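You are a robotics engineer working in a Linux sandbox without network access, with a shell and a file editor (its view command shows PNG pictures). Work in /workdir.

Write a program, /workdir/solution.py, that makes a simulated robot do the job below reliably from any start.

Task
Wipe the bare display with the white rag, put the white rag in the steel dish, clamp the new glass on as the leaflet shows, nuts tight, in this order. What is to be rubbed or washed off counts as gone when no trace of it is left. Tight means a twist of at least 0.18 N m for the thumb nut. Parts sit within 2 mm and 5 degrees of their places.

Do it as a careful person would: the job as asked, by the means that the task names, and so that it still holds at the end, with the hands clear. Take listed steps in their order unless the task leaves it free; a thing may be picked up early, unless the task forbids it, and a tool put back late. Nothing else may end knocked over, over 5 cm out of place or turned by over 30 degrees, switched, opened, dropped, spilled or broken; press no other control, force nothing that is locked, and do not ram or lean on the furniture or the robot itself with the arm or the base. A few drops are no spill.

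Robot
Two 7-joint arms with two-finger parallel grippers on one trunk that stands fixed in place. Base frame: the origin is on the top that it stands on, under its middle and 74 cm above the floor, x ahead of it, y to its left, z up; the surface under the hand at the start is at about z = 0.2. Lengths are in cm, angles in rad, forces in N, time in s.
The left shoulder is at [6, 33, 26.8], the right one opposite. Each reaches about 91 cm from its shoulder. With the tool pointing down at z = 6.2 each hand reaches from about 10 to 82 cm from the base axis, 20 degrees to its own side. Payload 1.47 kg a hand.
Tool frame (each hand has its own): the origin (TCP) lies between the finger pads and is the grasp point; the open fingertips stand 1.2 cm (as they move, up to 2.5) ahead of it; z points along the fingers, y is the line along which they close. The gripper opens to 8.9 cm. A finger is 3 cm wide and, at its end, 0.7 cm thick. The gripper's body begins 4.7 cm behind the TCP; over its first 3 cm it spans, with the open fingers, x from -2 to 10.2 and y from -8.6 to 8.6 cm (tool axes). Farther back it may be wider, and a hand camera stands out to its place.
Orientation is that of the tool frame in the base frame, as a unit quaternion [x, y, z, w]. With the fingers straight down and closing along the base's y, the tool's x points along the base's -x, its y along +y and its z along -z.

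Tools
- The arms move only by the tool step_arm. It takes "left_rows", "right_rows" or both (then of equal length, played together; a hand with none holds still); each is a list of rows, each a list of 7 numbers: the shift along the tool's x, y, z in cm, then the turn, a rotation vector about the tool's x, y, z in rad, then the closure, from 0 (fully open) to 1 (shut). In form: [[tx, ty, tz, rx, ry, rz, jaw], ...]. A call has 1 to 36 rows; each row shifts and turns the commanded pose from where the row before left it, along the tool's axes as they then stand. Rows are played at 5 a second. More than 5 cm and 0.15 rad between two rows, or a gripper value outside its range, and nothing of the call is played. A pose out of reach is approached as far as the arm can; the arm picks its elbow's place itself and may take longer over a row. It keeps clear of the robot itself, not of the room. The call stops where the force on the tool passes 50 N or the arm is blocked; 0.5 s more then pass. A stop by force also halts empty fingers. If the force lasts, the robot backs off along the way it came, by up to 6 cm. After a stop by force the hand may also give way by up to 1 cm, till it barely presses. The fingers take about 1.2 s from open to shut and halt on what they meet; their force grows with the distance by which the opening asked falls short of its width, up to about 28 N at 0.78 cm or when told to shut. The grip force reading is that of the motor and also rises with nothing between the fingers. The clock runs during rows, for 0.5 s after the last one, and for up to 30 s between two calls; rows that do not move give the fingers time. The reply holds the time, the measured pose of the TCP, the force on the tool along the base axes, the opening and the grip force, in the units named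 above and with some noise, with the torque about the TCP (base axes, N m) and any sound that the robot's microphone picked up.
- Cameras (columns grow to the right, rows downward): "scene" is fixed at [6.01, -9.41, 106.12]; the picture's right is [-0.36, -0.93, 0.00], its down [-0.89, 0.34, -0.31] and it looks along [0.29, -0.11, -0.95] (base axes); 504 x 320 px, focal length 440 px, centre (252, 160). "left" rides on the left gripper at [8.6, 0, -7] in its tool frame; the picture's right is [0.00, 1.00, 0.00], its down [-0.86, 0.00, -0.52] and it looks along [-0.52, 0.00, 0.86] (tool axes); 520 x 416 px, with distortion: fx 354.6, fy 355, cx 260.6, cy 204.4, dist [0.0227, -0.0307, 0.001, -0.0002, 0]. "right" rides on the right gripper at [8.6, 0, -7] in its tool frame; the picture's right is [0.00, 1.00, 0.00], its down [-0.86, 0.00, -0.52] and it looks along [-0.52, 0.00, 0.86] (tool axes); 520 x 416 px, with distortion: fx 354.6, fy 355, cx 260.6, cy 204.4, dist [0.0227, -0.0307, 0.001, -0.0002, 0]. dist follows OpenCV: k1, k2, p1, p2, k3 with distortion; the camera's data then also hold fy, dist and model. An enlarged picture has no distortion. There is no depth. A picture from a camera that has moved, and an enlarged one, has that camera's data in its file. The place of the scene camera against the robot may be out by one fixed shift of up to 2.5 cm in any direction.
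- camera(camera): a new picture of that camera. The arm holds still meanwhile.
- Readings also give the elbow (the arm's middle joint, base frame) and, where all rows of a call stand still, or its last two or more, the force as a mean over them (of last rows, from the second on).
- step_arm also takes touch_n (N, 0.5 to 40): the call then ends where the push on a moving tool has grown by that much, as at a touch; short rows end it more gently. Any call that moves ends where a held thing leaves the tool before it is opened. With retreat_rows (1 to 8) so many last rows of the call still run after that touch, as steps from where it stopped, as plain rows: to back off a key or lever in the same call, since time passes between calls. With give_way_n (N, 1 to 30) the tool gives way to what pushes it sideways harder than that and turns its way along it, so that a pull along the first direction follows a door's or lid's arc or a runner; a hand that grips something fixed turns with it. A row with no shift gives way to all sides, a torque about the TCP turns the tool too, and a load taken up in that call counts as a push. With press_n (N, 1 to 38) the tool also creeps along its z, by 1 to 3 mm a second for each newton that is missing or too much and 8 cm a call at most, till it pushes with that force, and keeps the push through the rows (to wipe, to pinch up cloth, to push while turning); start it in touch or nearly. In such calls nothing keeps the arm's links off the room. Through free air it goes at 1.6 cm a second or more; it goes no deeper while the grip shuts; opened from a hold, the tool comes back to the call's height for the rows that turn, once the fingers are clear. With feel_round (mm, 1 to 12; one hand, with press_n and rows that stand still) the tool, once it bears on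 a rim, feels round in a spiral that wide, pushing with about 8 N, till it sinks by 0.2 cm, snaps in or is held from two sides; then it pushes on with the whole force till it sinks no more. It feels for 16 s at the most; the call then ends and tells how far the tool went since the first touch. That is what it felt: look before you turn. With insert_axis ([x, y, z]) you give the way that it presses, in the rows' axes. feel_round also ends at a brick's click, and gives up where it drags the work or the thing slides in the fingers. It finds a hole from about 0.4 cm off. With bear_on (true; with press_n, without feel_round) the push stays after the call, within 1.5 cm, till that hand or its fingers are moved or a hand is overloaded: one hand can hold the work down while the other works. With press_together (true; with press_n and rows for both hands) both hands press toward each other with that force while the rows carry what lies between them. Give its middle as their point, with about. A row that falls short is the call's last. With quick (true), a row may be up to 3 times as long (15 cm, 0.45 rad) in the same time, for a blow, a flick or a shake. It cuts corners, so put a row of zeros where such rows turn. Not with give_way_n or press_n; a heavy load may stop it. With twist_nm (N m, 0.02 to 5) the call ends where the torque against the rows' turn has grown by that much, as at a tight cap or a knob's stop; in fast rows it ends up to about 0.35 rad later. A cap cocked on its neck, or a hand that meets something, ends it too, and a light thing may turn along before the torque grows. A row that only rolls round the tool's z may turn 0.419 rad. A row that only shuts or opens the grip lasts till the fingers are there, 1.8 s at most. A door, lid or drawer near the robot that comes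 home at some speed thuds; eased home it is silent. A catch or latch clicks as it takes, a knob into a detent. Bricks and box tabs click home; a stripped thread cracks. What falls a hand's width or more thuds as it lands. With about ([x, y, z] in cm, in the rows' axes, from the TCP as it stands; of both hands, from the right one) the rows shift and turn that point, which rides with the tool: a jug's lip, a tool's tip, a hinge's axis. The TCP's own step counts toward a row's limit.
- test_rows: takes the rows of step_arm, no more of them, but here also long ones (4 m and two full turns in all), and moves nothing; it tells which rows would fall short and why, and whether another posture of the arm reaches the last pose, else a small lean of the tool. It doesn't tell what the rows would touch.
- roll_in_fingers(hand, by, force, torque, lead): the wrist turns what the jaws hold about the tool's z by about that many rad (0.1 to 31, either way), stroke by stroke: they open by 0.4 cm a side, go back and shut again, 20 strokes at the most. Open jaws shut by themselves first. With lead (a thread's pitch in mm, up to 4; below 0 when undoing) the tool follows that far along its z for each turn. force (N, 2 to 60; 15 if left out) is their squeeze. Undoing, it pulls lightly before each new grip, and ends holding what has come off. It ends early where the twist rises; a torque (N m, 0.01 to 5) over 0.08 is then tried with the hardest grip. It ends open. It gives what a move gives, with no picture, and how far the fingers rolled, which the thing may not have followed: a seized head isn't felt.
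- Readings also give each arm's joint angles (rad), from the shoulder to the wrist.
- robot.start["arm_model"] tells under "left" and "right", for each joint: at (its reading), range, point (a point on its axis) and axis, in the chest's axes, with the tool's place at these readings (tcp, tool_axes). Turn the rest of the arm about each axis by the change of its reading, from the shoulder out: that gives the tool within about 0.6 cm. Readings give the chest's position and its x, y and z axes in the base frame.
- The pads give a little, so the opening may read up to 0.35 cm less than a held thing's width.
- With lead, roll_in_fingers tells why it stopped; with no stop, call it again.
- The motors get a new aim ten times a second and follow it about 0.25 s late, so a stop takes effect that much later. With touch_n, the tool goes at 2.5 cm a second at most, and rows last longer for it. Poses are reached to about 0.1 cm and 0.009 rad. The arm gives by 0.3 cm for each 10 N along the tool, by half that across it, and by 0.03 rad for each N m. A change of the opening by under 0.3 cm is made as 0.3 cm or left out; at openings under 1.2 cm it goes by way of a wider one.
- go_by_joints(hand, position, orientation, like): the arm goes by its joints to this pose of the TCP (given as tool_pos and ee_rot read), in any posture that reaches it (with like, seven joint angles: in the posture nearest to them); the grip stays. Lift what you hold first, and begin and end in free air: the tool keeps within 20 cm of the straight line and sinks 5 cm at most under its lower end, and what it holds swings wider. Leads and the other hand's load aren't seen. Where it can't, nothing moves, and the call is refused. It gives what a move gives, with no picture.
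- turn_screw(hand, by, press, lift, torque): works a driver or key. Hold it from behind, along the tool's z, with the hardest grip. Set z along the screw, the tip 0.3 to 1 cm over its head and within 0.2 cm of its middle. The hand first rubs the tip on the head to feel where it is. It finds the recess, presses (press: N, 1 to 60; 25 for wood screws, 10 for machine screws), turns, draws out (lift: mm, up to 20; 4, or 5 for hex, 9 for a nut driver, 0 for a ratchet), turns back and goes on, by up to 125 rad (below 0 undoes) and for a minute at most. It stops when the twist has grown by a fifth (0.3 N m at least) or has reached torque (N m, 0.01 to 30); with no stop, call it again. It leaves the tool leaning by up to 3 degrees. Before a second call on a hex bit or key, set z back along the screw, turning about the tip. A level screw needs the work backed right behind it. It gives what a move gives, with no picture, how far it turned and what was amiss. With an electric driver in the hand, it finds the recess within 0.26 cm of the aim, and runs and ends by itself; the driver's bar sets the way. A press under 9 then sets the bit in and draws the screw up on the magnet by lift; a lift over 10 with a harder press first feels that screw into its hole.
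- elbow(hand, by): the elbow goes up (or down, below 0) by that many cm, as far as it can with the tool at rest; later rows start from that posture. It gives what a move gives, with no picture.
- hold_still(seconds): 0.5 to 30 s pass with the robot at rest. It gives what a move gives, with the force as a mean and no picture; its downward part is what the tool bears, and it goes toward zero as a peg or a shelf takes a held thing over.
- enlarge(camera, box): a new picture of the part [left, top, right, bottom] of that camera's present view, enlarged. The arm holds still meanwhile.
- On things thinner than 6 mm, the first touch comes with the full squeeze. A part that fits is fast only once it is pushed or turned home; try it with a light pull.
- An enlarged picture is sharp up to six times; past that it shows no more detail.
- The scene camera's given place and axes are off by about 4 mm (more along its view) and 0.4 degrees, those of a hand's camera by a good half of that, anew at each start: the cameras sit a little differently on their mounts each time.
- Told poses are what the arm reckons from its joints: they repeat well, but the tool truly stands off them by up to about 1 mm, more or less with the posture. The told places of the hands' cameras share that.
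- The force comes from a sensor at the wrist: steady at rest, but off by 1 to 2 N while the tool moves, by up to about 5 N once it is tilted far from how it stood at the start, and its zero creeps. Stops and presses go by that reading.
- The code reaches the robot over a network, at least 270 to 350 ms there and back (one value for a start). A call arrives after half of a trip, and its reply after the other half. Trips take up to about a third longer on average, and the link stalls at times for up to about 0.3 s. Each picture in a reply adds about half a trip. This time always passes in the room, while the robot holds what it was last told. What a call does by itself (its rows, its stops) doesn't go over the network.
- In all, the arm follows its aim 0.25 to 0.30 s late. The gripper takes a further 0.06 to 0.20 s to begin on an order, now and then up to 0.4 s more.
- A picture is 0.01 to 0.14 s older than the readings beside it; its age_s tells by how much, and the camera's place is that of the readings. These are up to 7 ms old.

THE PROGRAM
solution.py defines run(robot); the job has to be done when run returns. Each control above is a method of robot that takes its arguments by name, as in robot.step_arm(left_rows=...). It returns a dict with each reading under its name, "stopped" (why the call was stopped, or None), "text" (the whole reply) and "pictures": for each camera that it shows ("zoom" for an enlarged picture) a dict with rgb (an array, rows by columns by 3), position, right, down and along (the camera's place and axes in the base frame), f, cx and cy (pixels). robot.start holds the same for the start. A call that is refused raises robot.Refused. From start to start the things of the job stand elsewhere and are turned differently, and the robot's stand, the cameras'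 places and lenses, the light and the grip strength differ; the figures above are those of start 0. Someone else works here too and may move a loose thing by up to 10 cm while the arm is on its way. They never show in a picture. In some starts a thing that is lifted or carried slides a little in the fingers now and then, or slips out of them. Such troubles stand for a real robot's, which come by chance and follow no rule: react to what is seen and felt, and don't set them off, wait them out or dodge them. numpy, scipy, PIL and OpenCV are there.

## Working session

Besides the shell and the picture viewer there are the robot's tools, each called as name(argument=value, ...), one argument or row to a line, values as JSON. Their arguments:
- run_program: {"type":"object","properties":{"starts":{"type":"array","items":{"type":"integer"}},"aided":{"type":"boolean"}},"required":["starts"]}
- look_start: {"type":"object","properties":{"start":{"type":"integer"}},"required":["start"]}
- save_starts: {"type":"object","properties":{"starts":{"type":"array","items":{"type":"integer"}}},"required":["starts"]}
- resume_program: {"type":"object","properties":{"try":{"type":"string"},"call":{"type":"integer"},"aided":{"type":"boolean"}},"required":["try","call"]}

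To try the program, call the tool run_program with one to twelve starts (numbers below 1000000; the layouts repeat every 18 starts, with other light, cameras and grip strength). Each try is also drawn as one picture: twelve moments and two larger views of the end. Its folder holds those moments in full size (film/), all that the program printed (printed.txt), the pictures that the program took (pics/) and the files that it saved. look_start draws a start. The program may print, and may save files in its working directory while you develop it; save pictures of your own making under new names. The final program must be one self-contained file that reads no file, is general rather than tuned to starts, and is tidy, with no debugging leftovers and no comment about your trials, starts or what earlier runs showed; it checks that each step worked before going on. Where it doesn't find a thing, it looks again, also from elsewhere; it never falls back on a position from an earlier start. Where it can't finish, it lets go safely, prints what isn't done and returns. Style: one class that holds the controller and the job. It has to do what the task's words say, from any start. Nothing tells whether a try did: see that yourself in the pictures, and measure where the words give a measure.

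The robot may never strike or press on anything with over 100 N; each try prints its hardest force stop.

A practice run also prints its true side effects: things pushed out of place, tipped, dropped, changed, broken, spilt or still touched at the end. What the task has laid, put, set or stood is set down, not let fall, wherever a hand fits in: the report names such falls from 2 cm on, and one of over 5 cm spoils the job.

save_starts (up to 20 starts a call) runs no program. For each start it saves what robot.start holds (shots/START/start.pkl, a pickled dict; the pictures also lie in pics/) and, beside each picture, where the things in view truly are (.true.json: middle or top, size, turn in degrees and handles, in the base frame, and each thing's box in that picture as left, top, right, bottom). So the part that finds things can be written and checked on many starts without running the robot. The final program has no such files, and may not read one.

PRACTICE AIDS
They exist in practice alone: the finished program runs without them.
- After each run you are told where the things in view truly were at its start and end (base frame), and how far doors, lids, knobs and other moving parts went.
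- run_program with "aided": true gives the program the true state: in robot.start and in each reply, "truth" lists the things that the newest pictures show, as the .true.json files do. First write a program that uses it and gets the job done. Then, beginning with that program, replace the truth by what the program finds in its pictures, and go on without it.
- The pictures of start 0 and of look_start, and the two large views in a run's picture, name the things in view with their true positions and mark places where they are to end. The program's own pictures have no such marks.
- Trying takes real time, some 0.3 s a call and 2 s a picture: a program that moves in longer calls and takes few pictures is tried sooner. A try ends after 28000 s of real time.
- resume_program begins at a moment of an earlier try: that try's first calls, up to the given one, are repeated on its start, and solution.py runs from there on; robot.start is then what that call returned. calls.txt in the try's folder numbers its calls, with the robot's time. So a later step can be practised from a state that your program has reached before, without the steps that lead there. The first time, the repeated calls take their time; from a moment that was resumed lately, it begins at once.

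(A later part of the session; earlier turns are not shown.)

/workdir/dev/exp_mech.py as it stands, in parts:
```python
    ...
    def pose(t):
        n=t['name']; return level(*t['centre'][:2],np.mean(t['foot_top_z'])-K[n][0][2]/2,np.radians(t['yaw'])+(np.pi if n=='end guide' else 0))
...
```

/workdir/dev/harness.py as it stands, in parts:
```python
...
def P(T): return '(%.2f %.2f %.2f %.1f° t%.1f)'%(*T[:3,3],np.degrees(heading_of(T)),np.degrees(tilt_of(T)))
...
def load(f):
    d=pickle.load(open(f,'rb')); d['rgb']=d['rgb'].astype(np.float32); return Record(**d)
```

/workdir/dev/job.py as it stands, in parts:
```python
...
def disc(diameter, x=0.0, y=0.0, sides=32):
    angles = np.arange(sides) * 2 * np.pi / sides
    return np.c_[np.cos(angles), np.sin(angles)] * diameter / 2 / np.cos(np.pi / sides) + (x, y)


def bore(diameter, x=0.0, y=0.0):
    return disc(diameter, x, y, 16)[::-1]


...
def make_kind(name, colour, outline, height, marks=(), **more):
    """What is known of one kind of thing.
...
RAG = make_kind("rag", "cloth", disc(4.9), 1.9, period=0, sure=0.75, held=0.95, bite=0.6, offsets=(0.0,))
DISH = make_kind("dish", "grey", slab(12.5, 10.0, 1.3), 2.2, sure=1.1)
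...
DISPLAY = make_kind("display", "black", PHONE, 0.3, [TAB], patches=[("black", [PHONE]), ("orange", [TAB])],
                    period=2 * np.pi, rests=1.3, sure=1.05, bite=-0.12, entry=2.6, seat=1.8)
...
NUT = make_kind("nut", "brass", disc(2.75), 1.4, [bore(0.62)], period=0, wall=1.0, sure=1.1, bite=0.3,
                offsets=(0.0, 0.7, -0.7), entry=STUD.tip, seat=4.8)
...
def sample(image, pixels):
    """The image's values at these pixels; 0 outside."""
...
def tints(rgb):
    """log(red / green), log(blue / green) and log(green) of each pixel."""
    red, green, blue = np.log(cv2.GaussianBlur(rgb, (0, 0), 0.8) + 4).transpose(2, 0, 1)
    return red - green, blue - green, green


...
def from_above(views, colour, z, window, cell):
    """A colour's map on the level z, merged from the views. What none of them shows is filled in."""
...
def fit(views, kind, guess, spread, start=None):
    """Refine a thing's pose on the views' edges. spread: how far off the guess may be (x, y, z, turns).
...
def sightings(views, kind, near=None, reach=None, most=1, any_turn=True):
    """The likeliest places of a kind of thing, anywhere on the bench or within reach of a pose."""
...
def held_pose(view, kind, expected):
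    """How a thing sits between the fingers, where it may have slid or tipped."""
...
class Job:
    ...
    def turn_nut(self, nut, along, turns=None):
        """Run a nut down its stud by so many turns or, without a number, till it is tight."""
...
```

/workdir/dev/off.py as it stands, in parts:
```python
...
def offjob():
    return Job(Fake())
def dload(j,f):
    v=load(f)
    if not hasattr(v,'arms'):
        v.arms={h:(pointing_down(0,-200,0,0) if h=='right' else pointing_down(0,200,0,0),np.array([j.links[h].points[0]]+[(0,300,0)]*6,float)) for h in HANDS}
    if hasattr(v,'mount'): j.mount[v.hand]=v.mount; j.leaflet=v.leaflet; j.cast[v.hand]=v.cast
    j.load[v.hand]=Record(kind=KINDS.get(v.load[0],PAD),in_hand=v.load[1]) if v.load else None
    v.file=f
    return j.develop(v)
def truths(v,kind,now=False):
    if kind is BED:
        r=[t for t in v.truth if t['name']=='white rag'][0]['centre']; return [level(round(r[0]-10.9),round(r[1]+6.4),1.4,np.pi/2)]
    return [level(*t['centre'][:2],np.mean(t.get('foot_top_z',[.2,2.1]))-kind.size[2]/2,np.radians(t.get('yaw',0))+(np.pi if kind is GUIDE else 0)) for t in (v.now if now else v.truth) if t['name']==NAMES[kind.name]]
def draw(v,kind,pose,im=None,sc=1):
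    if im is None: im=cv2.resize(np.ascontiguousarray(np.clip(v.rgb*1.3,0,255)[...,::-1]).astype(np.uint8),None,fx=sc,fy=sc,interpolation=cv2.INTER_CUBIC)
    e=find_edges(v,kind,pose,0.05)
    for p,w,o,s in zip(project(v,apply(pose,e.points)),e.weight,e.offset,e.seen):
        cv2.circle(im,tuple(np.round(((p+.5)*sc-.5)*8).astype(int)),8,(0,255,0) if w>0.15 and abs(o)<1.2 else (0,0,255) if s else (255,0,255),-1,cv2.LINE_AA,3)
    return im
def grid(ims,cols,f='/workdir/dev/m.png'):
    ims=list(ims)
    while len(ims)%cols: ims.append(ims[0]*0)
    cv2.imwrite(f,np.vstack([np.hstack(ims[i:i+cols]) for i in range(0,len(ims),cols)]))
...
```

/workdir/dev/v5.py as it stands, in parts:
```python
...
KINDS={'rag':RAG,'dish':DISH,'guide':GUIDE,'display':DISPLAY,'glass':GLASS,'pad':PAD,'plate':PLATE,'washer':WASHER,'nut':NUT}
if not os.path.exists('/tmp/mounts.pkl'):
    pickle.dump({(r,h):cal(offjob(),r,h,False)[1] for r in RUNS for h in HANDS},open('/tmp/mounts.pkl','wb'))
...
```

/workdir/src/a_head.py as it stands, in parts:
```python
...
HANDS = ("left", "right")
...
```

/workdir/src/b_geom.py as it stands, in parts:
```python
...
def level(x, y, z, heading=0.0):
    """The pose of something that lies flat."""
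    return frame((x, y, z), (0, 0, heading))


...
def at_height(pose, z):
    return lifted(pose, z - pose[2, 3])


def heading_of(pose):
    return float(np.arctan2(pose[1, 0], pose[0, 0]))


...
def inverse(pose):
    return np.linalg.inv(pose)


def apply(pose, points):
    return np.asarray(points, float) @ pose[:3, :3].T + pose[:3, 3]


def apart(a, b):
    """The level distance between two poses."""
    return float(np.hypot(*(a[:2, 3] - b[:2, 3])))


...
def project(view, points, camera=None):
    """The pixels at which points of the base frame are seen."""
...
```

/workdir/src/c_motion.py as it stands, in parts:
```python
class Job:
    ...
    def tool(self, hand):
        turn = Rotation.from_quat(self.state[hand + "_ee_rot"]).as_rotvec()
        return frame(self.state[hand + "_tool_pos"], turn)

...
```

```bash
cd /workdir && for n in 0 1; do sed -n '/place_on_jig display/,$p' runs/021_start$n/log.txt | cut -c17-200 | head -42; echo; done
```

```text
= place_on_jig display
 spot 29 display 1.0 True (25.04 -6.39 1.26 -3.4° t0.1) 0.31+0.96/1.00 TRUE [25.2, -6.4] [1.3, 1.6] y-3.0 t0
 take ('right', 'folded') (25.04 -6.41 3.32 -3.4° t0.0) open 7.1 merit 4.15
 grip 5.68 17.0 (25.04 -6.34 3.35 -3.3° t0.3)
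 hold 30 (0.04 -0.02 -0.03 -0.1° t0.3) 0.96/1.00 at (25.10 -6.41 7.79 -3.4° t0.1) TRUE [25.3, -6.4] [7.8, 8.1] y-3.0 t0
 hold 31 (0.08 -0.09 0.02 -0.0° t0.3) 0.94/1.00 at (27.79 -25.07 3.15 -90.3° t0.3) TRUE [27.9, -25.2] [3.1, 3.5] y-90.0 t0
 lower to 3.30 touch 4.59 part 2.56
  STOPPED step_arm stopped in row 3 (right hand): it sank and bears again, or is held from two sides; the commanded pose is now the measured one
  FELT {'the right tool went since the first touch': [-0.1, 0.04, -0.16]}
 sits 32 True (-0.05 -0.07 -0.01 -0.3° t0.4) 0.80/1.00 TRUE [27.9, -25.1] [1.8, 2.1] y-90.0 t0
= place_on_jig glass
 spot 33 glass 1.0 True (25.70 4.58 1.26 176.6° t0.0) 0.90+0.98/1.00 0.38+0.30/1.00 0.37+0.26/1.00 TRUE [25.8, 4.6] [1.3, 1.5] y-3.0 t0
 take ('right', 'folded') (25.81 4.58 3.36 -3.1° t0.0) open 7.1 merit 4.14
ers did not close on the glass.
 spot 34 glass 1.0 True (25.70 4.58 1.25 176.6° t0.1) 0.91+0.99/1.00 0.38+0.28/1.00 0.37+0.27/1.00 TRUE [25.8, 4.6] [1.3, 1.5] y-3.0 t0
 take ('right', 'folded') (25.70 4.58 3.36 -3.4° t0.0) open 7.1 merit 4.20
ers did not close on the glass.
 spot 35 glass 1.0 True (25.70 4.57 1.24 176.6° t0.1) 0.91+0.98/1.00 0.38+0.28/1.00 0.37+0.24/1.00 TRUE [25.8, 4.6] [1.3, 1.5] y-3.0 t0
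 take ('right', 'folded') (25.70 4.58 3.36 -3.4° t0.0) open 7.1 merit 4.20
ers did not close on the glass.
 spot 36 glass 1.0 True (25.72 4.61 1.28 176.6° t0.1) 0.89+0.99/1.00 0.39+0.28/1.00 0.37+0.24/1.00 TRUE [25.8, 4.6] [1.3, 1.5] y-3.0 t0
 take ('right', 'folded') (25.70 4.57 3.36 -3.4° t0.0) open 7.1 merit 4.20
ers did not close on the glass.
 spot 37 glass 1.0 True (25.70 4.60 1.27 176.5° t0.1) 0.90+0.99/1.00 0.38+0.29/1.00 0.37+0.25/1.00 TRUE [25.8, 4.6] [1.3, 1.5] y-3.0 t0
 take ('right', 'folded') (25.72 4.61 3.36 -3.4° t0.0) open 7.1 merit 4.20
ers did not close on the glass.
 spot 38 glass 1.0 True (25.73 4.61 1.26 176.5° t0.0) 0.90+0.98/1.00 0.38+0.29/1.00 0.37+0.25/1.00 TRUE [25.9, 4.6] [1.3, 1.5] y-3.0 t0
 take ('right', 'folded') (25.70 4.60 3.36 -3.5° t0.0) open 7.1 merit 4.20
ers did not close on the glass.
= recover
= park
= park
g the glass, and all that follows.

= place_on_jig display
 spot 23 display 1.0 True (27.65 4.12 1.20 -7.4° t0.2) 0.26+0.90/1.00 TRUE [27.8, 4.2] [1.3, 1.6] y-7.0 t0
 take ('right', 'folded') (27.84 4.20 3.32 -7.5° t0.0) open 7.1 merit 4.15
 grip 5.68 15.4 (27.63 4.13 3.34 -7.3° t0.1)
 hold 24 (-0.01 -0.07 -0.07 -0.1° t0.2) 0.97/1.00 at (27.69 4.00 7.77 -7.4° t0.2) TRUE [27.9, 4.1] [7.8, 8.1] y-7.0 t0
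 hold 25 (0.12 0.06 0.05 0.0° t0.2) 0.91/1.00 at (28.02 -20.17 3.19 -90.0° t0.2) TRUE [28.1, -20.2] [3.1, 3.5] y-90.0 t0
 lower to 3.30 touch 4.45 part 2.42
  STOPPED step_arm stopped in row 3 (right hand): it sank and bears again, or is held from two sides; the commanded pose is now the measured one
  FELT {'the right tool went since the first touch': [-0.02, 0.12, -0.17]}
 sits 26 True (-0.05 -0.00 -0.01 0.2° t0.2) 0.79/1.00 TRUE [28.0, -20.0] [1.8, 2.1] y-90.0 t0
= place_on_jig glass
 spot 27 glass 1.0 True (29.15 14.99 1.31 172.6° t0.2) 0.92+0.94/1.00 0.37+0.33/1.00 0.37+0.22/1.00 TRUE [29.2, 15.1] [1.3, 1.5] y-7.0 t0
 take ('right', 'folded') (29.18 14.97 3.36 -7.4° t0.0) open 7.1 merit 4.15
ers did not close on the glass.
 spot 28 glass 1.0 True (29.14 14.99 1.28 172.6° t0.2) 0.92+0.95/1.00 0.37+0.25/1.00 0.36+0.23/1.00 TRUE [29.2, 15.1] [1.3, 1.5] y-7.0 t0
 take ('right', 'folded') (29.15 14.99 3.36 -7.4° t0.0) open 7.1 merit 4.20
ers did not close on the glass.
 spot 29 glass 1.0 True (29.15 14.95 1.28 172.8° t0.2) 0.91+0.95/1.00 0.35+0.33/1.00 0.38+0.25/1.00 TRUE [29.2, 15.1] [1.3, 1.5] y-7.0 t0
 take ('right', 'folded') (29.14 14.99 3.36 -7.4° t0.0) open 7.1 merit 4.20
ers did not close on the glass.
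 spot 30 glass 1.0 True (29.16 14.96 1.30 172.8° t0.2) 0.92+0.95/1.00 0.37+0.35/1.00 0.38+0.26/1.00 TRUE [29.2, 15.1] [1.3, 1.5] y-7.0 t0
 take ('right', 'folded') (29.15 14.95 3.36 -7.2° t0.0) open 7.1 merit 4.20
ers did not close on the glass.
 spot 31 glass 1.0 True (29.17 14.95 1.31 172.9° t0.1) 0.92+0.96/1.00 0.38+0.25/1.00 0.36+0.20/1.00 TRUE [29.2, 15.0] [1.3, 1.5] y-7.0 t0
 take ('right', 'folded') (29.16 14.96 3.36 -7.2° t0.0) open 7.1 merit 4.20
ers did not close on the glass.
 spot 32 glass 1.0 True (29.17 14.94 1.31 172.9° t0.1) 0.92+0.95/1.00 0.36+0.30/1.00 0.37+0.24/1.00 TRUE [29.2, 15.0] [1.3, 1.5] y-7.0 t0
 take ('right', 'folded') (29.17 14.95 3.36 -7.1° t0.0) open 7.1 merit 4.20
 grip 5.68 15.5 (29.20 14.95 3.41 -7.2° t0.1)
 hold 33 (0.02 0.08 -0.07 0.1° t0.1) 0.93/1.00 at (29.16 14.83 7.71 172.9° t0.1) TRUE [29.2, 14.9] [7.7, 7.9] y-7.0 t0
  LOST in go_by_joints stopped (right hand): the held thing left the tool; the commanded pose is now the measured one [[27.99, 47.92, 22.02], [30.19, 13.87, 10.12]] [5.97, 5.05]
s slipped out of the fingers.
= recover
= park
= park
g the glass, and all that follows.
```

```bash
cd /workdir && tail -22 runs/021_start0/calls.txt | cut -c1-250; ls runs/021_start0/film; grep -n "glass" runs/019_start*/log.txt | grep -v "{" | head -5; grep -n -A7 "glass True" runs/019_start0/log.txt | cut -c1-200
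```

```text
159 368.1 s step_arm
160 369.3 s step_arm
161 370.3 s go_by_joints
162 370.6 s camera
163 372.0 s step_arm
164 374.9 s step_arm
165 376.8 s step_arm
166 378.5 s step_arm
167 380.4 s step_arm
168 382.1 s step_arm
169 383.2 s step_arm
170 384.5 s go_by_joints
171 384.8 s camera
172 386.1 s step_arm
173 389.0 s step_arm
174 390.9 s step_arm
175 392.3 s step_arm
176 394.4 s step_arm
177 396.1 s step_arm
178 399.2 s go_by_joints
179 402.2 s go_by_joints
180 403.6 s go_by_joints
00_0s.png
01_22s.png
02_60s.png
03_78s.png
04_96s.png
05_123s.png
06_147s.png
07_194s.png
08_227s.png
09_279s.png
10_361s.png
11_404s.png
runs/019_start0/log.txt:50:[ 141.7|  201] glass True [25.8  4.6  9.8]
runs/019_start2/log.txt:67:[ 165.0|  253] glass True [33.2  8.9  9.8]
runs/019_start5/log.txt:50:[ 123.8|  171] glass True [26.1  8.6  9.8]
50:[ 141.7|  201] glass True [25.8  4.6  9.8]
51-[ 147.9|  209]   settle 3 [ 0.05  -0.002 -0.038] [ 0.006 -0.004  0.   ]
52-[ 149.3|  211] down None [-0.1  -0.2   0.5   0.03  0.    0.  ]
53-[ 153.6|  215]   settle 3 [-0.108  0.036 -0.068] [ 0.004  0.002 -0.004]
54-[ 155.5|  218] grip 5.68 16.3 [ 0.   -0.3   0.1   0.05  0.    0.  ]
55-[ 157.2|  222] {'name': 'cover glass', 'centre': [25.8, 4.6, 7.9], 'size': [12.4, 5.7, 0.2], 'yaw': -3.0, 'tilt': 0, 'foot_top_z': [7.8, 8.0]} 5.68
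56-[ 166.5|  236]   settle 3 [0.02  0.05  0.062] [ 0.006 -0.003 -0.003]
57-[ 166.5|  239] {'name': 'cover glass', 'centre': [27.9, -25.1, 3.1], 'size': [12.4, 5.7, 0.2], 'yaw': 90.0, 'tilt': 0, 'foot_top_z': [3.0, 3.2]} 5.68
```

View /workdir/runs/021_start0/film.png

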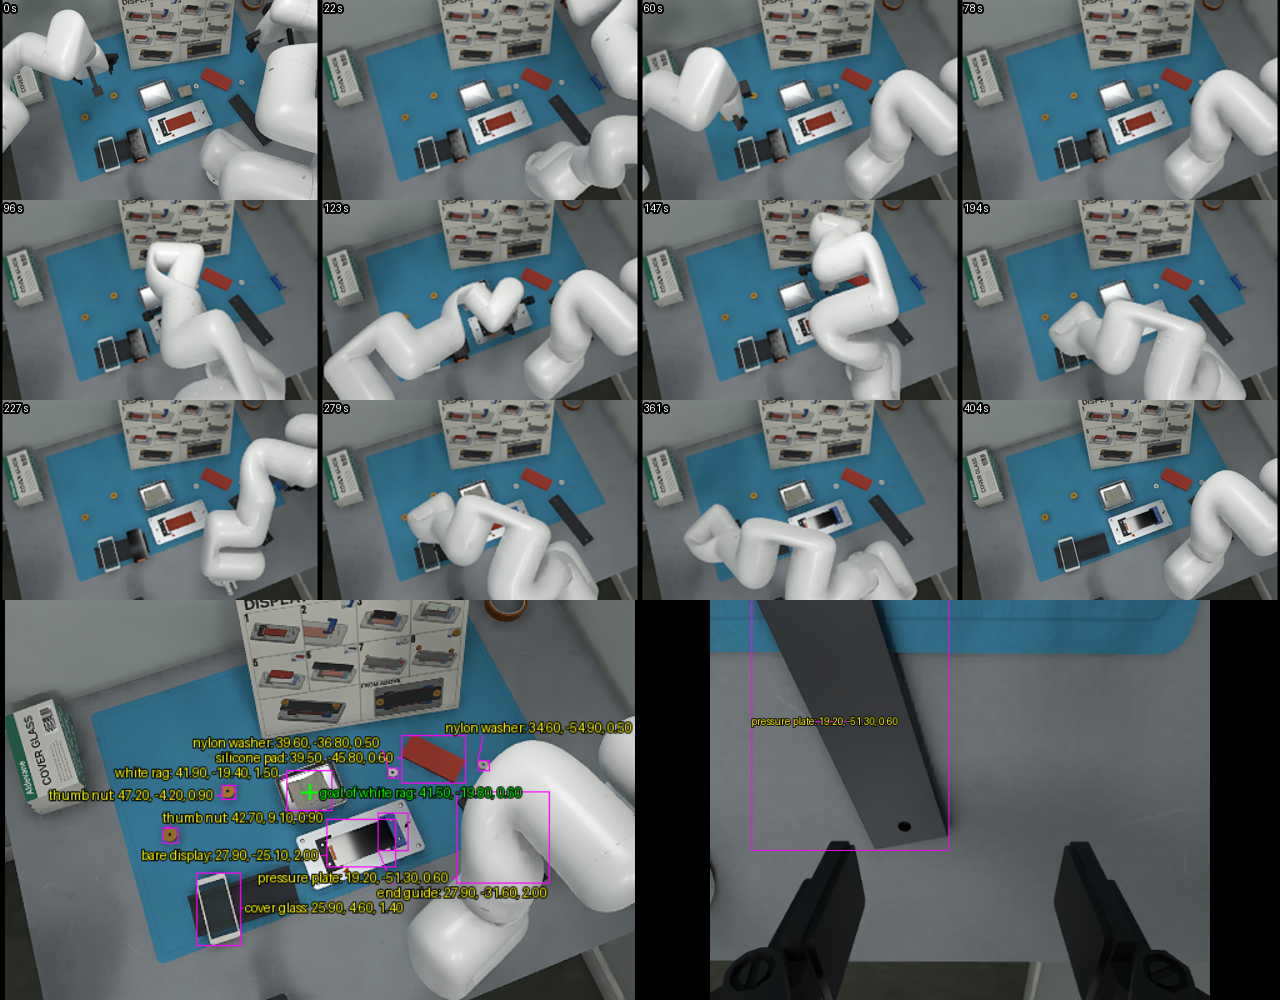

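```bash
cd /workdir && for n in 0 1 7; do sed -n '/measure_jig/,/place_on_jig display/p' runs/021_start$n/log.txt | cut -c1-175| sed 's/^\[ *\([0-9]*\)\.[0-9]| *\([0-9]*\)\]/\1|/' ; echo; done
cat > dev/v10.py <<'E'
from off import *
ims=[]; j=offjob()
for f in sorted(glob.glob('/workdir/runs/021_start12/v*nut_check_hold.pkl'))+sorted(glob.glob('/workdir/runs/021_start12/v*nut_sits_at.pkl'))[:1]+sorted(glob.glob('/workdir/runs/021_start12/v*turn_nut.pkl'))[-1:]:
    v=dload(j,f)
    if v.load: s=held_pose(v,NUT,v.tool@v.load[1])
    else: s=fit([v],NUT,min(truths(v,NUT,True),key=lambda T:apart(T,v.tool)),(.3,.3,.2,.03,.03,.03))
    c=project(v,apply(s.pose,(0,0,.8))); sc=4
    ims.append(cv2.getRectSubPix(draw(v,NUT,s.pose,sc=sc),(440,440),tuple(map(float,c*sc))))
grid(ims[-8:],4)
E
python3 dev/v10.py
```

```text
89| == measure_jig
102|   jig (27.90 -25.03 0.00 89.8° t0.0) [ 0.13  0.04 -0.36] [ 0.05 -0.12  0.03]
102| == measure_jig
125|   jig (28.09 -24.94 0.00 90.2° t0.0) [-0.08  0.02 -0.02] [-0.15  0.29 -0.06]
125| == wipe_display
134|   spot 19 rag 1.0 True (38.82 -31.47 0.22 0.6° t0.1) 0.96+1.00/1.00 0.95+1.00/1.00 0.95+1.00/1.00 TRUE [38.9, -31.4] None yNone tNone
134|   take ('right', 'folded') (38.91 -31.40 3.28 60.1° t0.0) open 6.8 merit 3.90
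145|   grip 1.04 25.1 (38.80 -31.46 3.41 60.3° t0.1)
149|   spot 20 display 1.0 True (25.06 -6.39 1.25 -3.2° t0.4) 0.41+0.87/0.91 TRUE [25.2, -6.4] [1.3, 1.6] y-3.0 t0
158|   lower to 4.38 touch 4.89 part 1.81
175|   spot 21 display 1.0 True (25.09 -6.42 1.26 -3.5° t0.4) 0.56+0.96/0.82 TRUE [25.2, -6.4] [1.3, 1.6] y-3.0 t0
182|   lower to 4.38 touch 4.89 part 1.81
199|   spot 22 display 1.0 True (25.04 -6.41 1.22 -3.4° t0.2) 0.55+1.00/0.82 TRUE [25.2, -6.4] [1.3, 1.6] y-3.0 t0
199| == stow_rag
204|   spot 23 dish 1.0 True (41.40 -19.82 -0.02 89.9° t0.3) 0.82+0.89/0.88 TRUE [41.5, -19.8] [0.2, 2.4] y-90.0 t0
211|   lower to 3.38 touch 3.87 part 0.79
215| == place_on_jig guide
221|   spot 25 end guide 1.0 True (29.21 -69.02 0.13 -82.3° t1.0) 0.85+0.91/1.00 TRUE [29.3, -68.9] [0.0, 1.5] y98.0 t4
221|   take ('right', 'folded') (29.15 -68.06 2.39 97.8° t0.0) open 8.2 merit 4.19
232|   grip 6.8 16.3 (29.20 -68.99 2.42 97.6° t0.1)
233|   hold 26 (-0.00 -0.10 -0.16 -0.2° t3.0) 0.89/1.00 at (29.05 -68.98 7.46 -82.5° t2.9) TRUE [29.1, -68.9] [7.4, 8.9] y97.0 t4
241|   hold 27 (0.03 0.22 -0.04 -0.3° t0.8) 0.81/1.00 at (27.74 -31.56 3.12 89.7° t0.9) TRUE [27.8, -31.6] [3.1, 4.4] y-90.0 t1
245|   lower to 3.23 touch 4.44 part 2.05
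263|    FELT {'the right tool went since the first touch': [-0.03, 0.04, -0.12]}
266|   sits 28 True (0.02 0.03 0.04 0.4° t0.1) 0.93/1.00 TRUE [27.9, -31.5] [1.4, 2.6] y-90.0 t0
266| == place_on_jig display

29| == measure_jig
52|   jig (27.95 -20.07 0.00 90.0° t0.0) [ 0.06  0.14 -0.01] [0.02 0.   0.  ]
52| == measure_jig
76|   jig (28.03 -19.96 0.00 90.1° t0.0) [ 0.13  0.06 -0.05] [-0.1   0.05 -0.04]
76| == wipe_display
81|   spot 13 rag 1.0 True (38.87 -25.60 0.21 -0.1° t0.1) 0.97+1.00/1.00 0.97+1.00/1.00 0.97+1.00/1.00 TRUE [38.9, -26.3] None yNone tNone
81|   take ('left', 'upright') (38.76 -26.45 3.28 -89.8° t0.0) open 6.8 merit 4.19
92|   grip 0.99 26.6 (38.82 -25.65 3.56 -89.9° t0.5)
96|   spot 14 display 1.0 True (27.83 4.26 1.11 -7.3° t0.3) 0.52+0.97/0.81 TRUE [27.8, 4.2] [1.3, 1.6] y-7.0 t0
103|   lower to 4.38 touch 4.90 part 1.82
121|   spot 15 display 1.0 True (27.80 4.22 1.08 -7.5° t0.3) 0.50+0.94/0.82 TRUE [27.8, 4.2] [1.3, 1.6] y-7.0 t0
128|   lower to 4.38 touch 4.88 part 1.80
145|   spot 16 display 1.0 True (27.84 4.20 1.11 -7.5° t0.2) 0.48+0.95/0.83 TRUE [27.8, 4.2] [1.3, 1.6] y-7.0 t0
145| == stow_rag
150|   spot 17 dish 1.0 True (41.62 -14.79 0.06 90.1° t0.3) 0.80+0.81/0.88 TRUE [41.5, -14.8] [0.2, 2.4] y-90.0 t0
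157|   lower to 3.37 touch 3.92 part 0.84
161| == place_on_jig guide
170|   spot 19 end guide 1.0 True (29.44 -52.29 0.18 129.6° t0.1) 0.92+0.93/1.00 TRUE [29.5, -52.3] [0.2, 1.4] y-50.0 t0
170|   take ('right', 'folded') (29.32 -52.26 2.39 -50.3° t0.0) open 8.2 merit 3.78
179|   grip 6.8 17.1 (29.41 -52.27 2.42 -50.4° t0.1)
181|   hold 20 (0.03 0.05 -0.05 0.0° t0.2) 0.93/1.00 at (29.41 -52.37 7.60 129.6° t0.3) TRUE [29.5, -52.4] [7.6, 8.8] y-50.0 t0
192|   hold 21 (-0.06 -0.03 0.06 -0.1° t0.3) 0.93/1.00 at (27.94 -26.64 3.12 89.8° t0.2) TRUE [28.0, -26.7] [3.1, 4.3] y-90.0 t0
196|   lower to 3.13 touch 3.62 part 1.44
199|   sits 22 True (-0.01 -0.05 0.02 0.2° t0.2) 0.89/1.00 TRUE [28.0, -26.6] [1.4, 2.6] y-90.0 t0
199| == place_on_jig display

31| == measure_jig
56|   jig (28.01 -15.05 0.00 89.9° t0.0) [-0.44  0.01  0.35] [-0.03  0.02 -0.  ]
56| == measure_jig
78|   jig (27.96 -14.99 0.00 90.0° t0.0) [-0.22 -0.09  0.05] [-0.06  0.14 -0.03]
78| == wipe_display
82|   spot 13 rag 1.0 True (38.77 -20.64 0.18 -0.4° t0.0) 0.99+1.00/1.00 0.99+1.00/1.00 0.98+1.00/1.00 TRUE [38.9, -21.4] None yNone tNone
82|   take ('left', 'upright') (38.70 -21.06 3.28 -90.0° t0.0) open 6.8 merit 4.18
93|   grip 1.0 27.8 (38.79 -20.71 3.52 -90.1° t0.1)
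98|   spot 14 display 1.0 True (29.56 9.17 1.22 23.6° t0.3) 0.36+0.91/0.90 TRUE [29.6, 9.2] [1.3, 1.6] y23.0 t0
108|   lower to 4.38 touch 5.07 part 1.99
126|   spot 15 display 1.0 True (29.51 9.30 1.29 25.3° t0.3) 0.52+0.56/0.77 TRUE [29.6, 9.2] [1.3, 1.6] y23.0 t0
133|   lower to 4.38 touch 4.84 part 1.76
151|   spot 16 display 1.0 True (29.47 9.35 1.34 25.6° t0.1) 0.49+0.58/0.77 TRUE [29.6, 9.2] [1.3, 1.6] y23.0 t0
151| == stow_rag
157|   spot 17 dish 1.0 True (41.51 -9.80 -0.03 90.1° t0.3) 0.79+0.71/0.88 TRUE [41.5, -9.8] [0.2, 2.4] y-90.0 t0
164|   lower to 3.38 touch 3.83 part 0.75
168| == place_on_jig guide
177|   spot 19 end guide 1.0 True (23.09 -55.09 0.22 43.8° t0.1) 0.86+0.88/1.00 TRUE [23.1, -55.1] [0.2, 1.4] y-136.0 t0
177|   take ('right', 'folded') (23.00 -54.76 2.39 43.7° t0.0) open 8.2 merit 3.83
187|   grip 6.8 16.6 (23.15 -55.04 2.45 43.7° t0.2)
188|   hold 20 (-0.10 -0.08 -0.07 -0.4° t0.6) 0.97/1.00 at (23.09 -55.21 7.59 43.4° t0.4) TRUE [23.1, -55.2] [7.6, 8.8] y-136.0 t0
196|   hold 21 (-0.08 0.05 0.02 0.1° t0.5) 0.97/1.00 at (27.99 -21.64 3.15 89.8° t0.4) TRUE [28.0, -21.6] [3.2, 4.4] y-90.0 t0
201|   lower to 3.12 touch 3.64 part 1.40
204|   sits 22 True (-0.03 0.00 0.00 0.1° t0.5) 0.97/1.00 TRUE [28.0, -21.5] [1.4, 2.6] y-90.0 t0
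204| == place_on_jig display
```

View /workdir/dev/m.png

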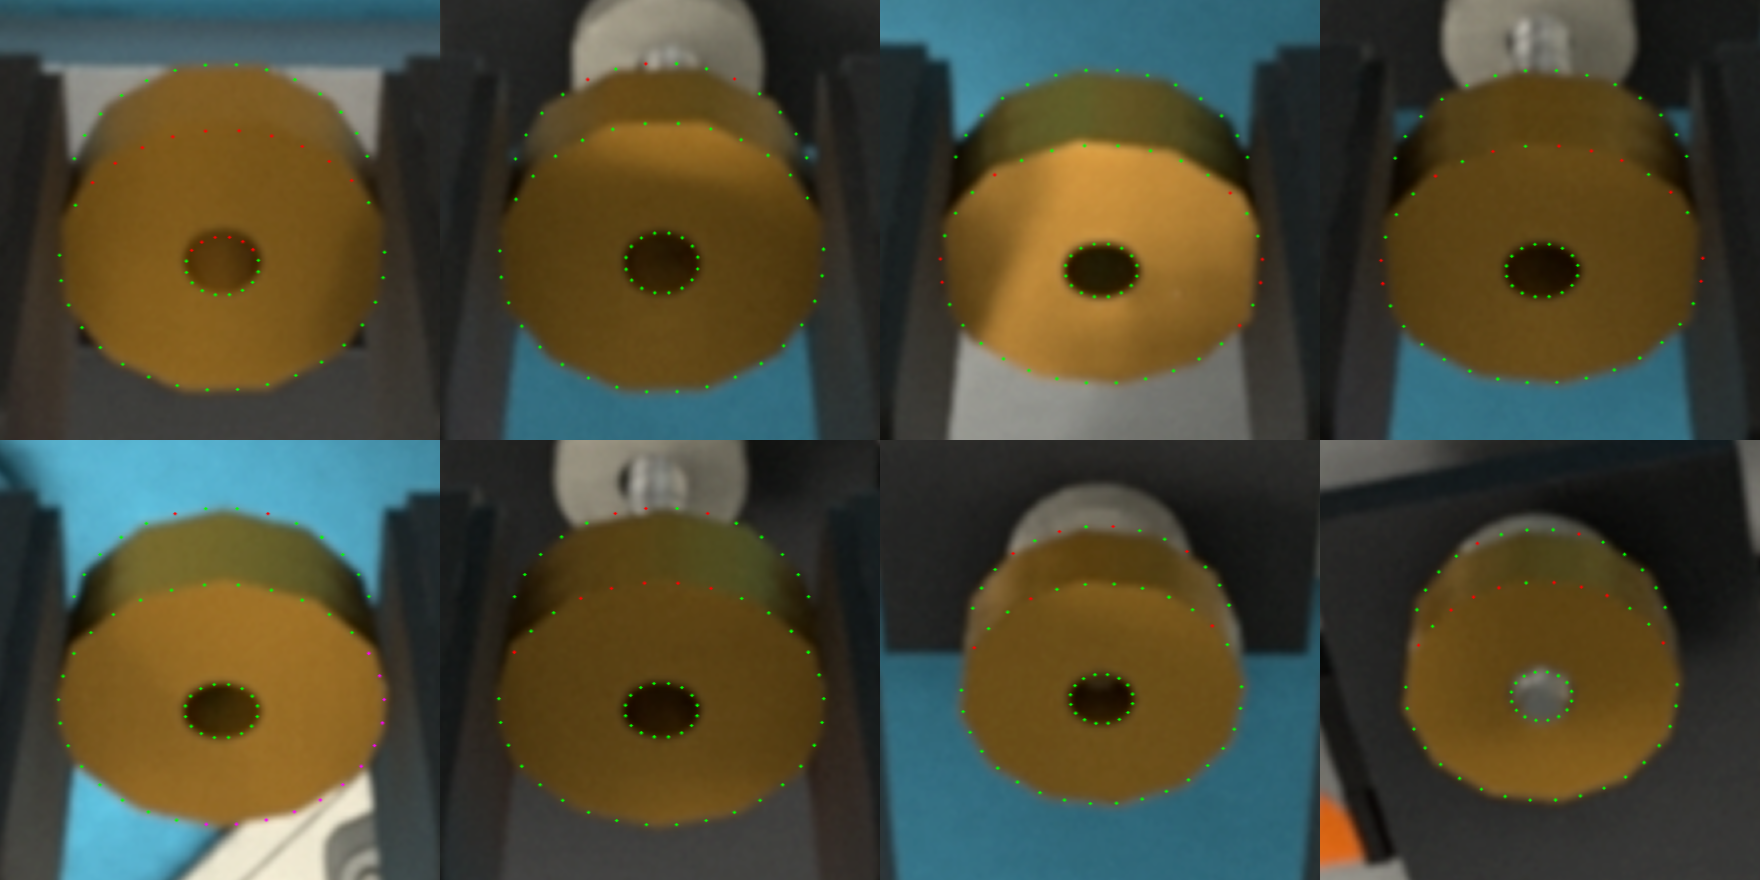

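```bash
cd /workdir && sed -n '1,/measure_jig/p' runs/021_start0/log.txt | cut -c17-175; cat > dev/v11.py <<'E'
from off import *
j=offjob()
F=sorted(glob.glob('/workdir/runs/021_start12/v*nut_check_hold.pkl'))[3:]+sorted(glob.glob('/workdir/runs/019_start*/v*_nut_held.pkl'))
M=pickle.load(open('/tmp/mounts.pkl','rb'))
V=[]
for f in F:
    if '019' in f: j.mount={h:M[f.rsplit('/',1)[0].replace('019','018'),h] for h in HANDS}
    V.append(dload(j,f))
for d in (2.68,2.72,2.75):
    K=make_kind("nut", "brass", disc(d), 1.4, [bore(0.62)], period=0, wall=1.0); E=[]
    for v in V:
        T=min(truths(v,NUT,hasattr(v,'now')),key=lambda T:np.linalg.norm(T[:3,3]-v.tool[:3,3]))
        ex=level(*v.tool[:2,3],v.tool[2,3]-2.78,heading_of(v.tool)); s=held_pose(v,K,ex)
        E.append(np.r_[ex[:3,:3].T@(s.pose[:3,3]-T[:3,3]),(inverse(ex)@s.pose)[:3,3],s.support])
    E=np.array(E); print(d,E.mean(0),E.std(0))
E
python3 dev/v11.py
cat > dev/w1.py <<'E'
from off import *
def face(v,pose):
    x,y=np.meshgrid(np.arange(-6.2,6.2,.05),np.arange(-2.85,2.85,.05))
    return sample(v.rgb,project(v,apply(pose,np.stack([x,y,np.full_like(x,.3)],-1))))
j=offjob(); ims=[]; dish=[]
for r in sys.argv[1:]:
    F=sorted(glob.glob(r+'/v*_display_still_there.pkl')); row=[]
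    V=[v for v in (dload(j,f) for f in F) if v.load][-3:]
    for v in V:
        T=truths(v,DISPLAY)[0]; p=sightings([v],DISPLAY,at_height(T,1.3),0.5,any_turn=False)[0].pose
        row.append(np.clip(face(v,p)[...,::-1]*4,0,255).astype(np.uint8))
    ims+=row
    f=sorted(glob.glob(r+'/v*_stow_rag.pkl'))[0]; dish.append(cv2.resize(load(f).rgb[...,::-1],(372,298)).astype(np.uint8))
A=np.vstack([np.hstack(ims[i:i+3]) for i in range(0,len(ims),3)]); A=cv2.resize(A,None,fx=2,fy=2)
cv2.imwrite('/workdir/dev/m.png',np.vstack([A,np.hstack(dish[:4])[:,:A.shape[1]]]))
E
python3 dev/w1.py runs/021_start{0,1,7,12}
```

```text
= survey
 spot 4 jig None True (27.91 -24.97 1.28 89.8° t0.9) 0.86+1.00/1.00 
 spot 4 dish None True (41.59 -19.62 0.13 90.7° t0.9) 0.88+0.93/1.00 
 spot 4 rag None True (38.91 -31.40 0.21 0.1° t0.1) 0.58+0.36/1.00 
 spot 4 display None True (25.18 -6.38 1.33 -3.0° t0.5) 0.74+0.87/1.00 
 spot 4 glass None True (25.81 4.58 1.25 176.9° t0.2) 0.86+1.00/0.95 
 spot 4 end guide None False None 0.69+0.48/1.00 
 spot 4 pad None True (39.36 -45.84 0.02 40.0° t0.4) 0.84+1.00/1.00 0.53+0.54/1.00 
 spot 4 pressure plate None True (19.40 -51.14 0.15 12.8° t0.3) 0.82+0.86/1.00 
 spot 4 washer None True (34.41 -54.78 0.19 0.0° t0.0) 0.86+0.77/1.00 0.80+0.75/1.00 
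 spot 4 washer None True (39.37 -36.60 0.19 0.0° t0.0) 0.86+0.77/1.00 0.80+0.75/1.00 0.45+0.08/1.00 
 spot 4 nut None True (42.64 9.03 0.22 0.0° t0.1) 0.88+0.75/1.00 
 spot 4 nut None True (47.22 -4.14 0.21 0.0° t0.0) 0.88+0.75/1.00 0.87+0.73/1.00 
 spot 5 end guide None False None 0.05+0.38/1.00 
 spot 6 end guide None False None 0.25+0.23/1.00 
 spot 7 end guide None False None 0.00+0.00/0.00 
 spot 8 end guide None False None 0.00+0.35/1.00 
 spot 9 end guide None False None 0.09+0.26/1.00 
 spot 10 end guide None True (29.15 -68.06 0.16 -82.2° t0.1) 0.71+0.51/1.00 
 leaflet (52.00 -35.00 0.00 -101.0° t0.0)
= measure_jig
2.68 [-0.12  0.03 -0.01 -0.11  0.    0.03  0.98] [0.1  0.06 0.04 0.08 0.04 0.03 0.03]
2.72 [-0.16  0.03 -0.07 -0.15  0.   -0.02  0.98] [0.1  0.06 0.03 0.08 0.05 0.03 0.03]
2.75 [-0.18  0.03 -0.09 -0.17 -0.   -0.05  0.94] [0.1  0.06 0.04 0.08 0.04 0.02 0.06]
```

View /workdir/dev/m.png

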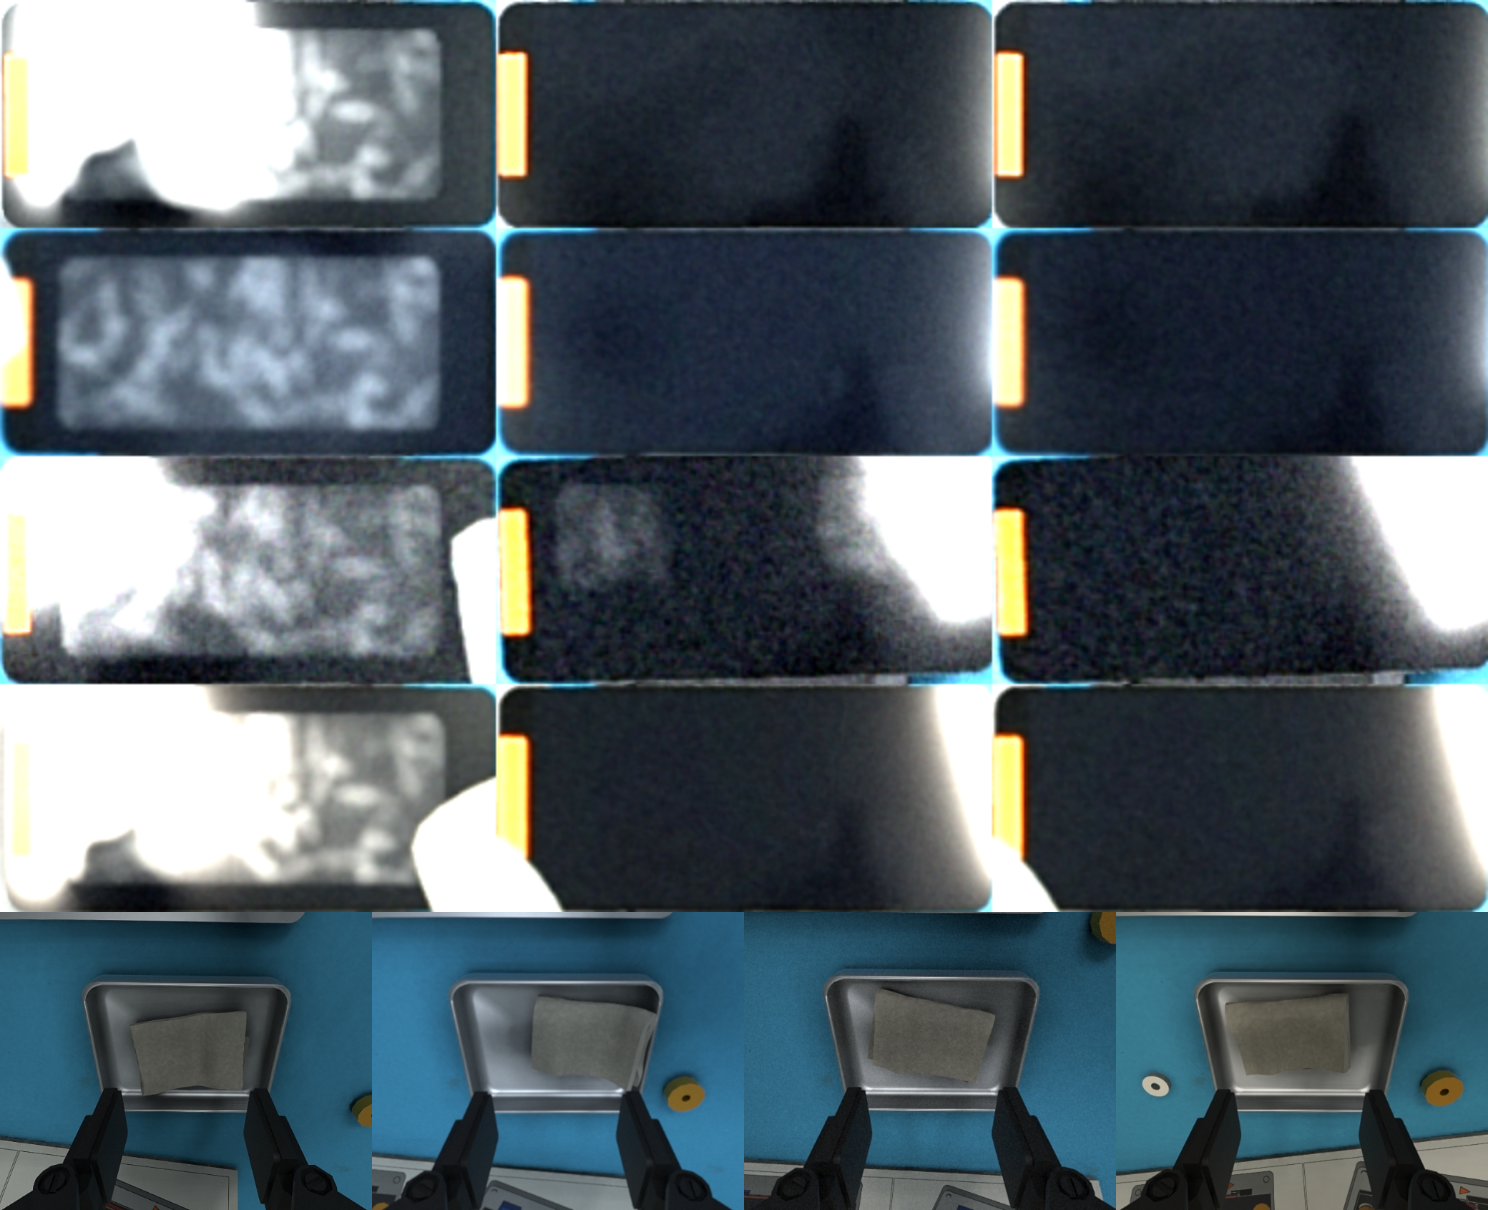

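```bash
cd /workdir && cat > dev/w2.py <<'E'
from off import *
j=offjob(); ims=[]
for r in sys.argv[1:]:
    row=[]
    for f in (sorted(glob.glob(r+'/v*_rag_still_there.pkl'))[-1],sorted(glob.glob(r+'/v*_stow_rag.pkl'))[0]):
        v=dload(j,f); D=truths(v,DISH)[0]; w=(*(D[:2,3]-9),*(D[:2,3]+9))
        m=from_above([v],'cloth',1.3,w,0.1); ims.append(cv2.cvtColor(cv2.resize((m*255).astype(np.uint8),(270,270)),cv2.COLOR_GRAY2BGR))
        s=sightings([v],RAG,at_height(D,0.0),4.0)[0]; print(r,'%.2f %.2f'%(s.score,s.support),P(inverse(D)@s.pose))
        red,blue,g=tints(v.rgb); c=project(v,apply(D,[(0,1,1.3),(-5,0,.5),(5,0,.5),(0,-3.5,.5)])).astype(int)
        print('   ',[(round(float(red[y,x]-v.cast[0]),2),round(float(blue[y,x]-v.cast[1]),2)) for x,y in c])
grid(ims,4)
E
python3 dev/w2.py runs/021_start{0,1,7,12}
```

```text
runs/021_start0 0.05 0.20 (2.78 -2.67 -0.20 89.6° t0.0)
    [(-0.0, -0.01), (0.01, -0.01), (0.03, -0.02), (0.02, -0.02)]
runs/021_start0 0.40 0.14 (-1.76 -0.85 -0.21 89.9° t0.1)
    [(0.06, -0.11), (0.01, -0.02), (0.03, -0.01), (0.01, -0.03)]
runs/021_start1 0.22 0.18 (1.18 5.78 -0.20 90.0° t0.1)
    [(-0.01, -0.01), (-0.0, -0.01), (0.03, -0.02), (0.01, -0.02)]
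runs/021_start1 0.41 0.17 (-0.63 -0.57 -0.21 90.0° t0.0)
    [(0.05, -0.11), (0.06, -0.11), (0.0, -0.02), (0.02, -0.04)]
runs/021_start7 0.41 0.15 (2.32 8.39 -0.20 90.0° t0.0)
    [(-0.01, -0.03), (0.0, -0.01), (0.02, -0.01), (0.02, -0.01)]
runs/021_start7 0.43 0.20 (1.75 -0.54 -0.20 89.7° t0.0)
    [(0.06, -0.12), (-0.01, -0.02), (0.02, -0.02), (0.01, -0.03)]
runs/021_start12 0.39 0.59 (2.94 7.06 -0.21 89.8° t0.1)
    [(-0.01, -0.01), (-0.01, -0.01), (0.02, -0.01), (0.01, -0.01)]
runs/021_start12 0.41 0.20 (-0.72 -1.24 -0.20 90.0° t0.1)
    [(0.05, -0.11), (-0.0, -0.02), (0.02, -0.02), (0.02, -0.02)]
```

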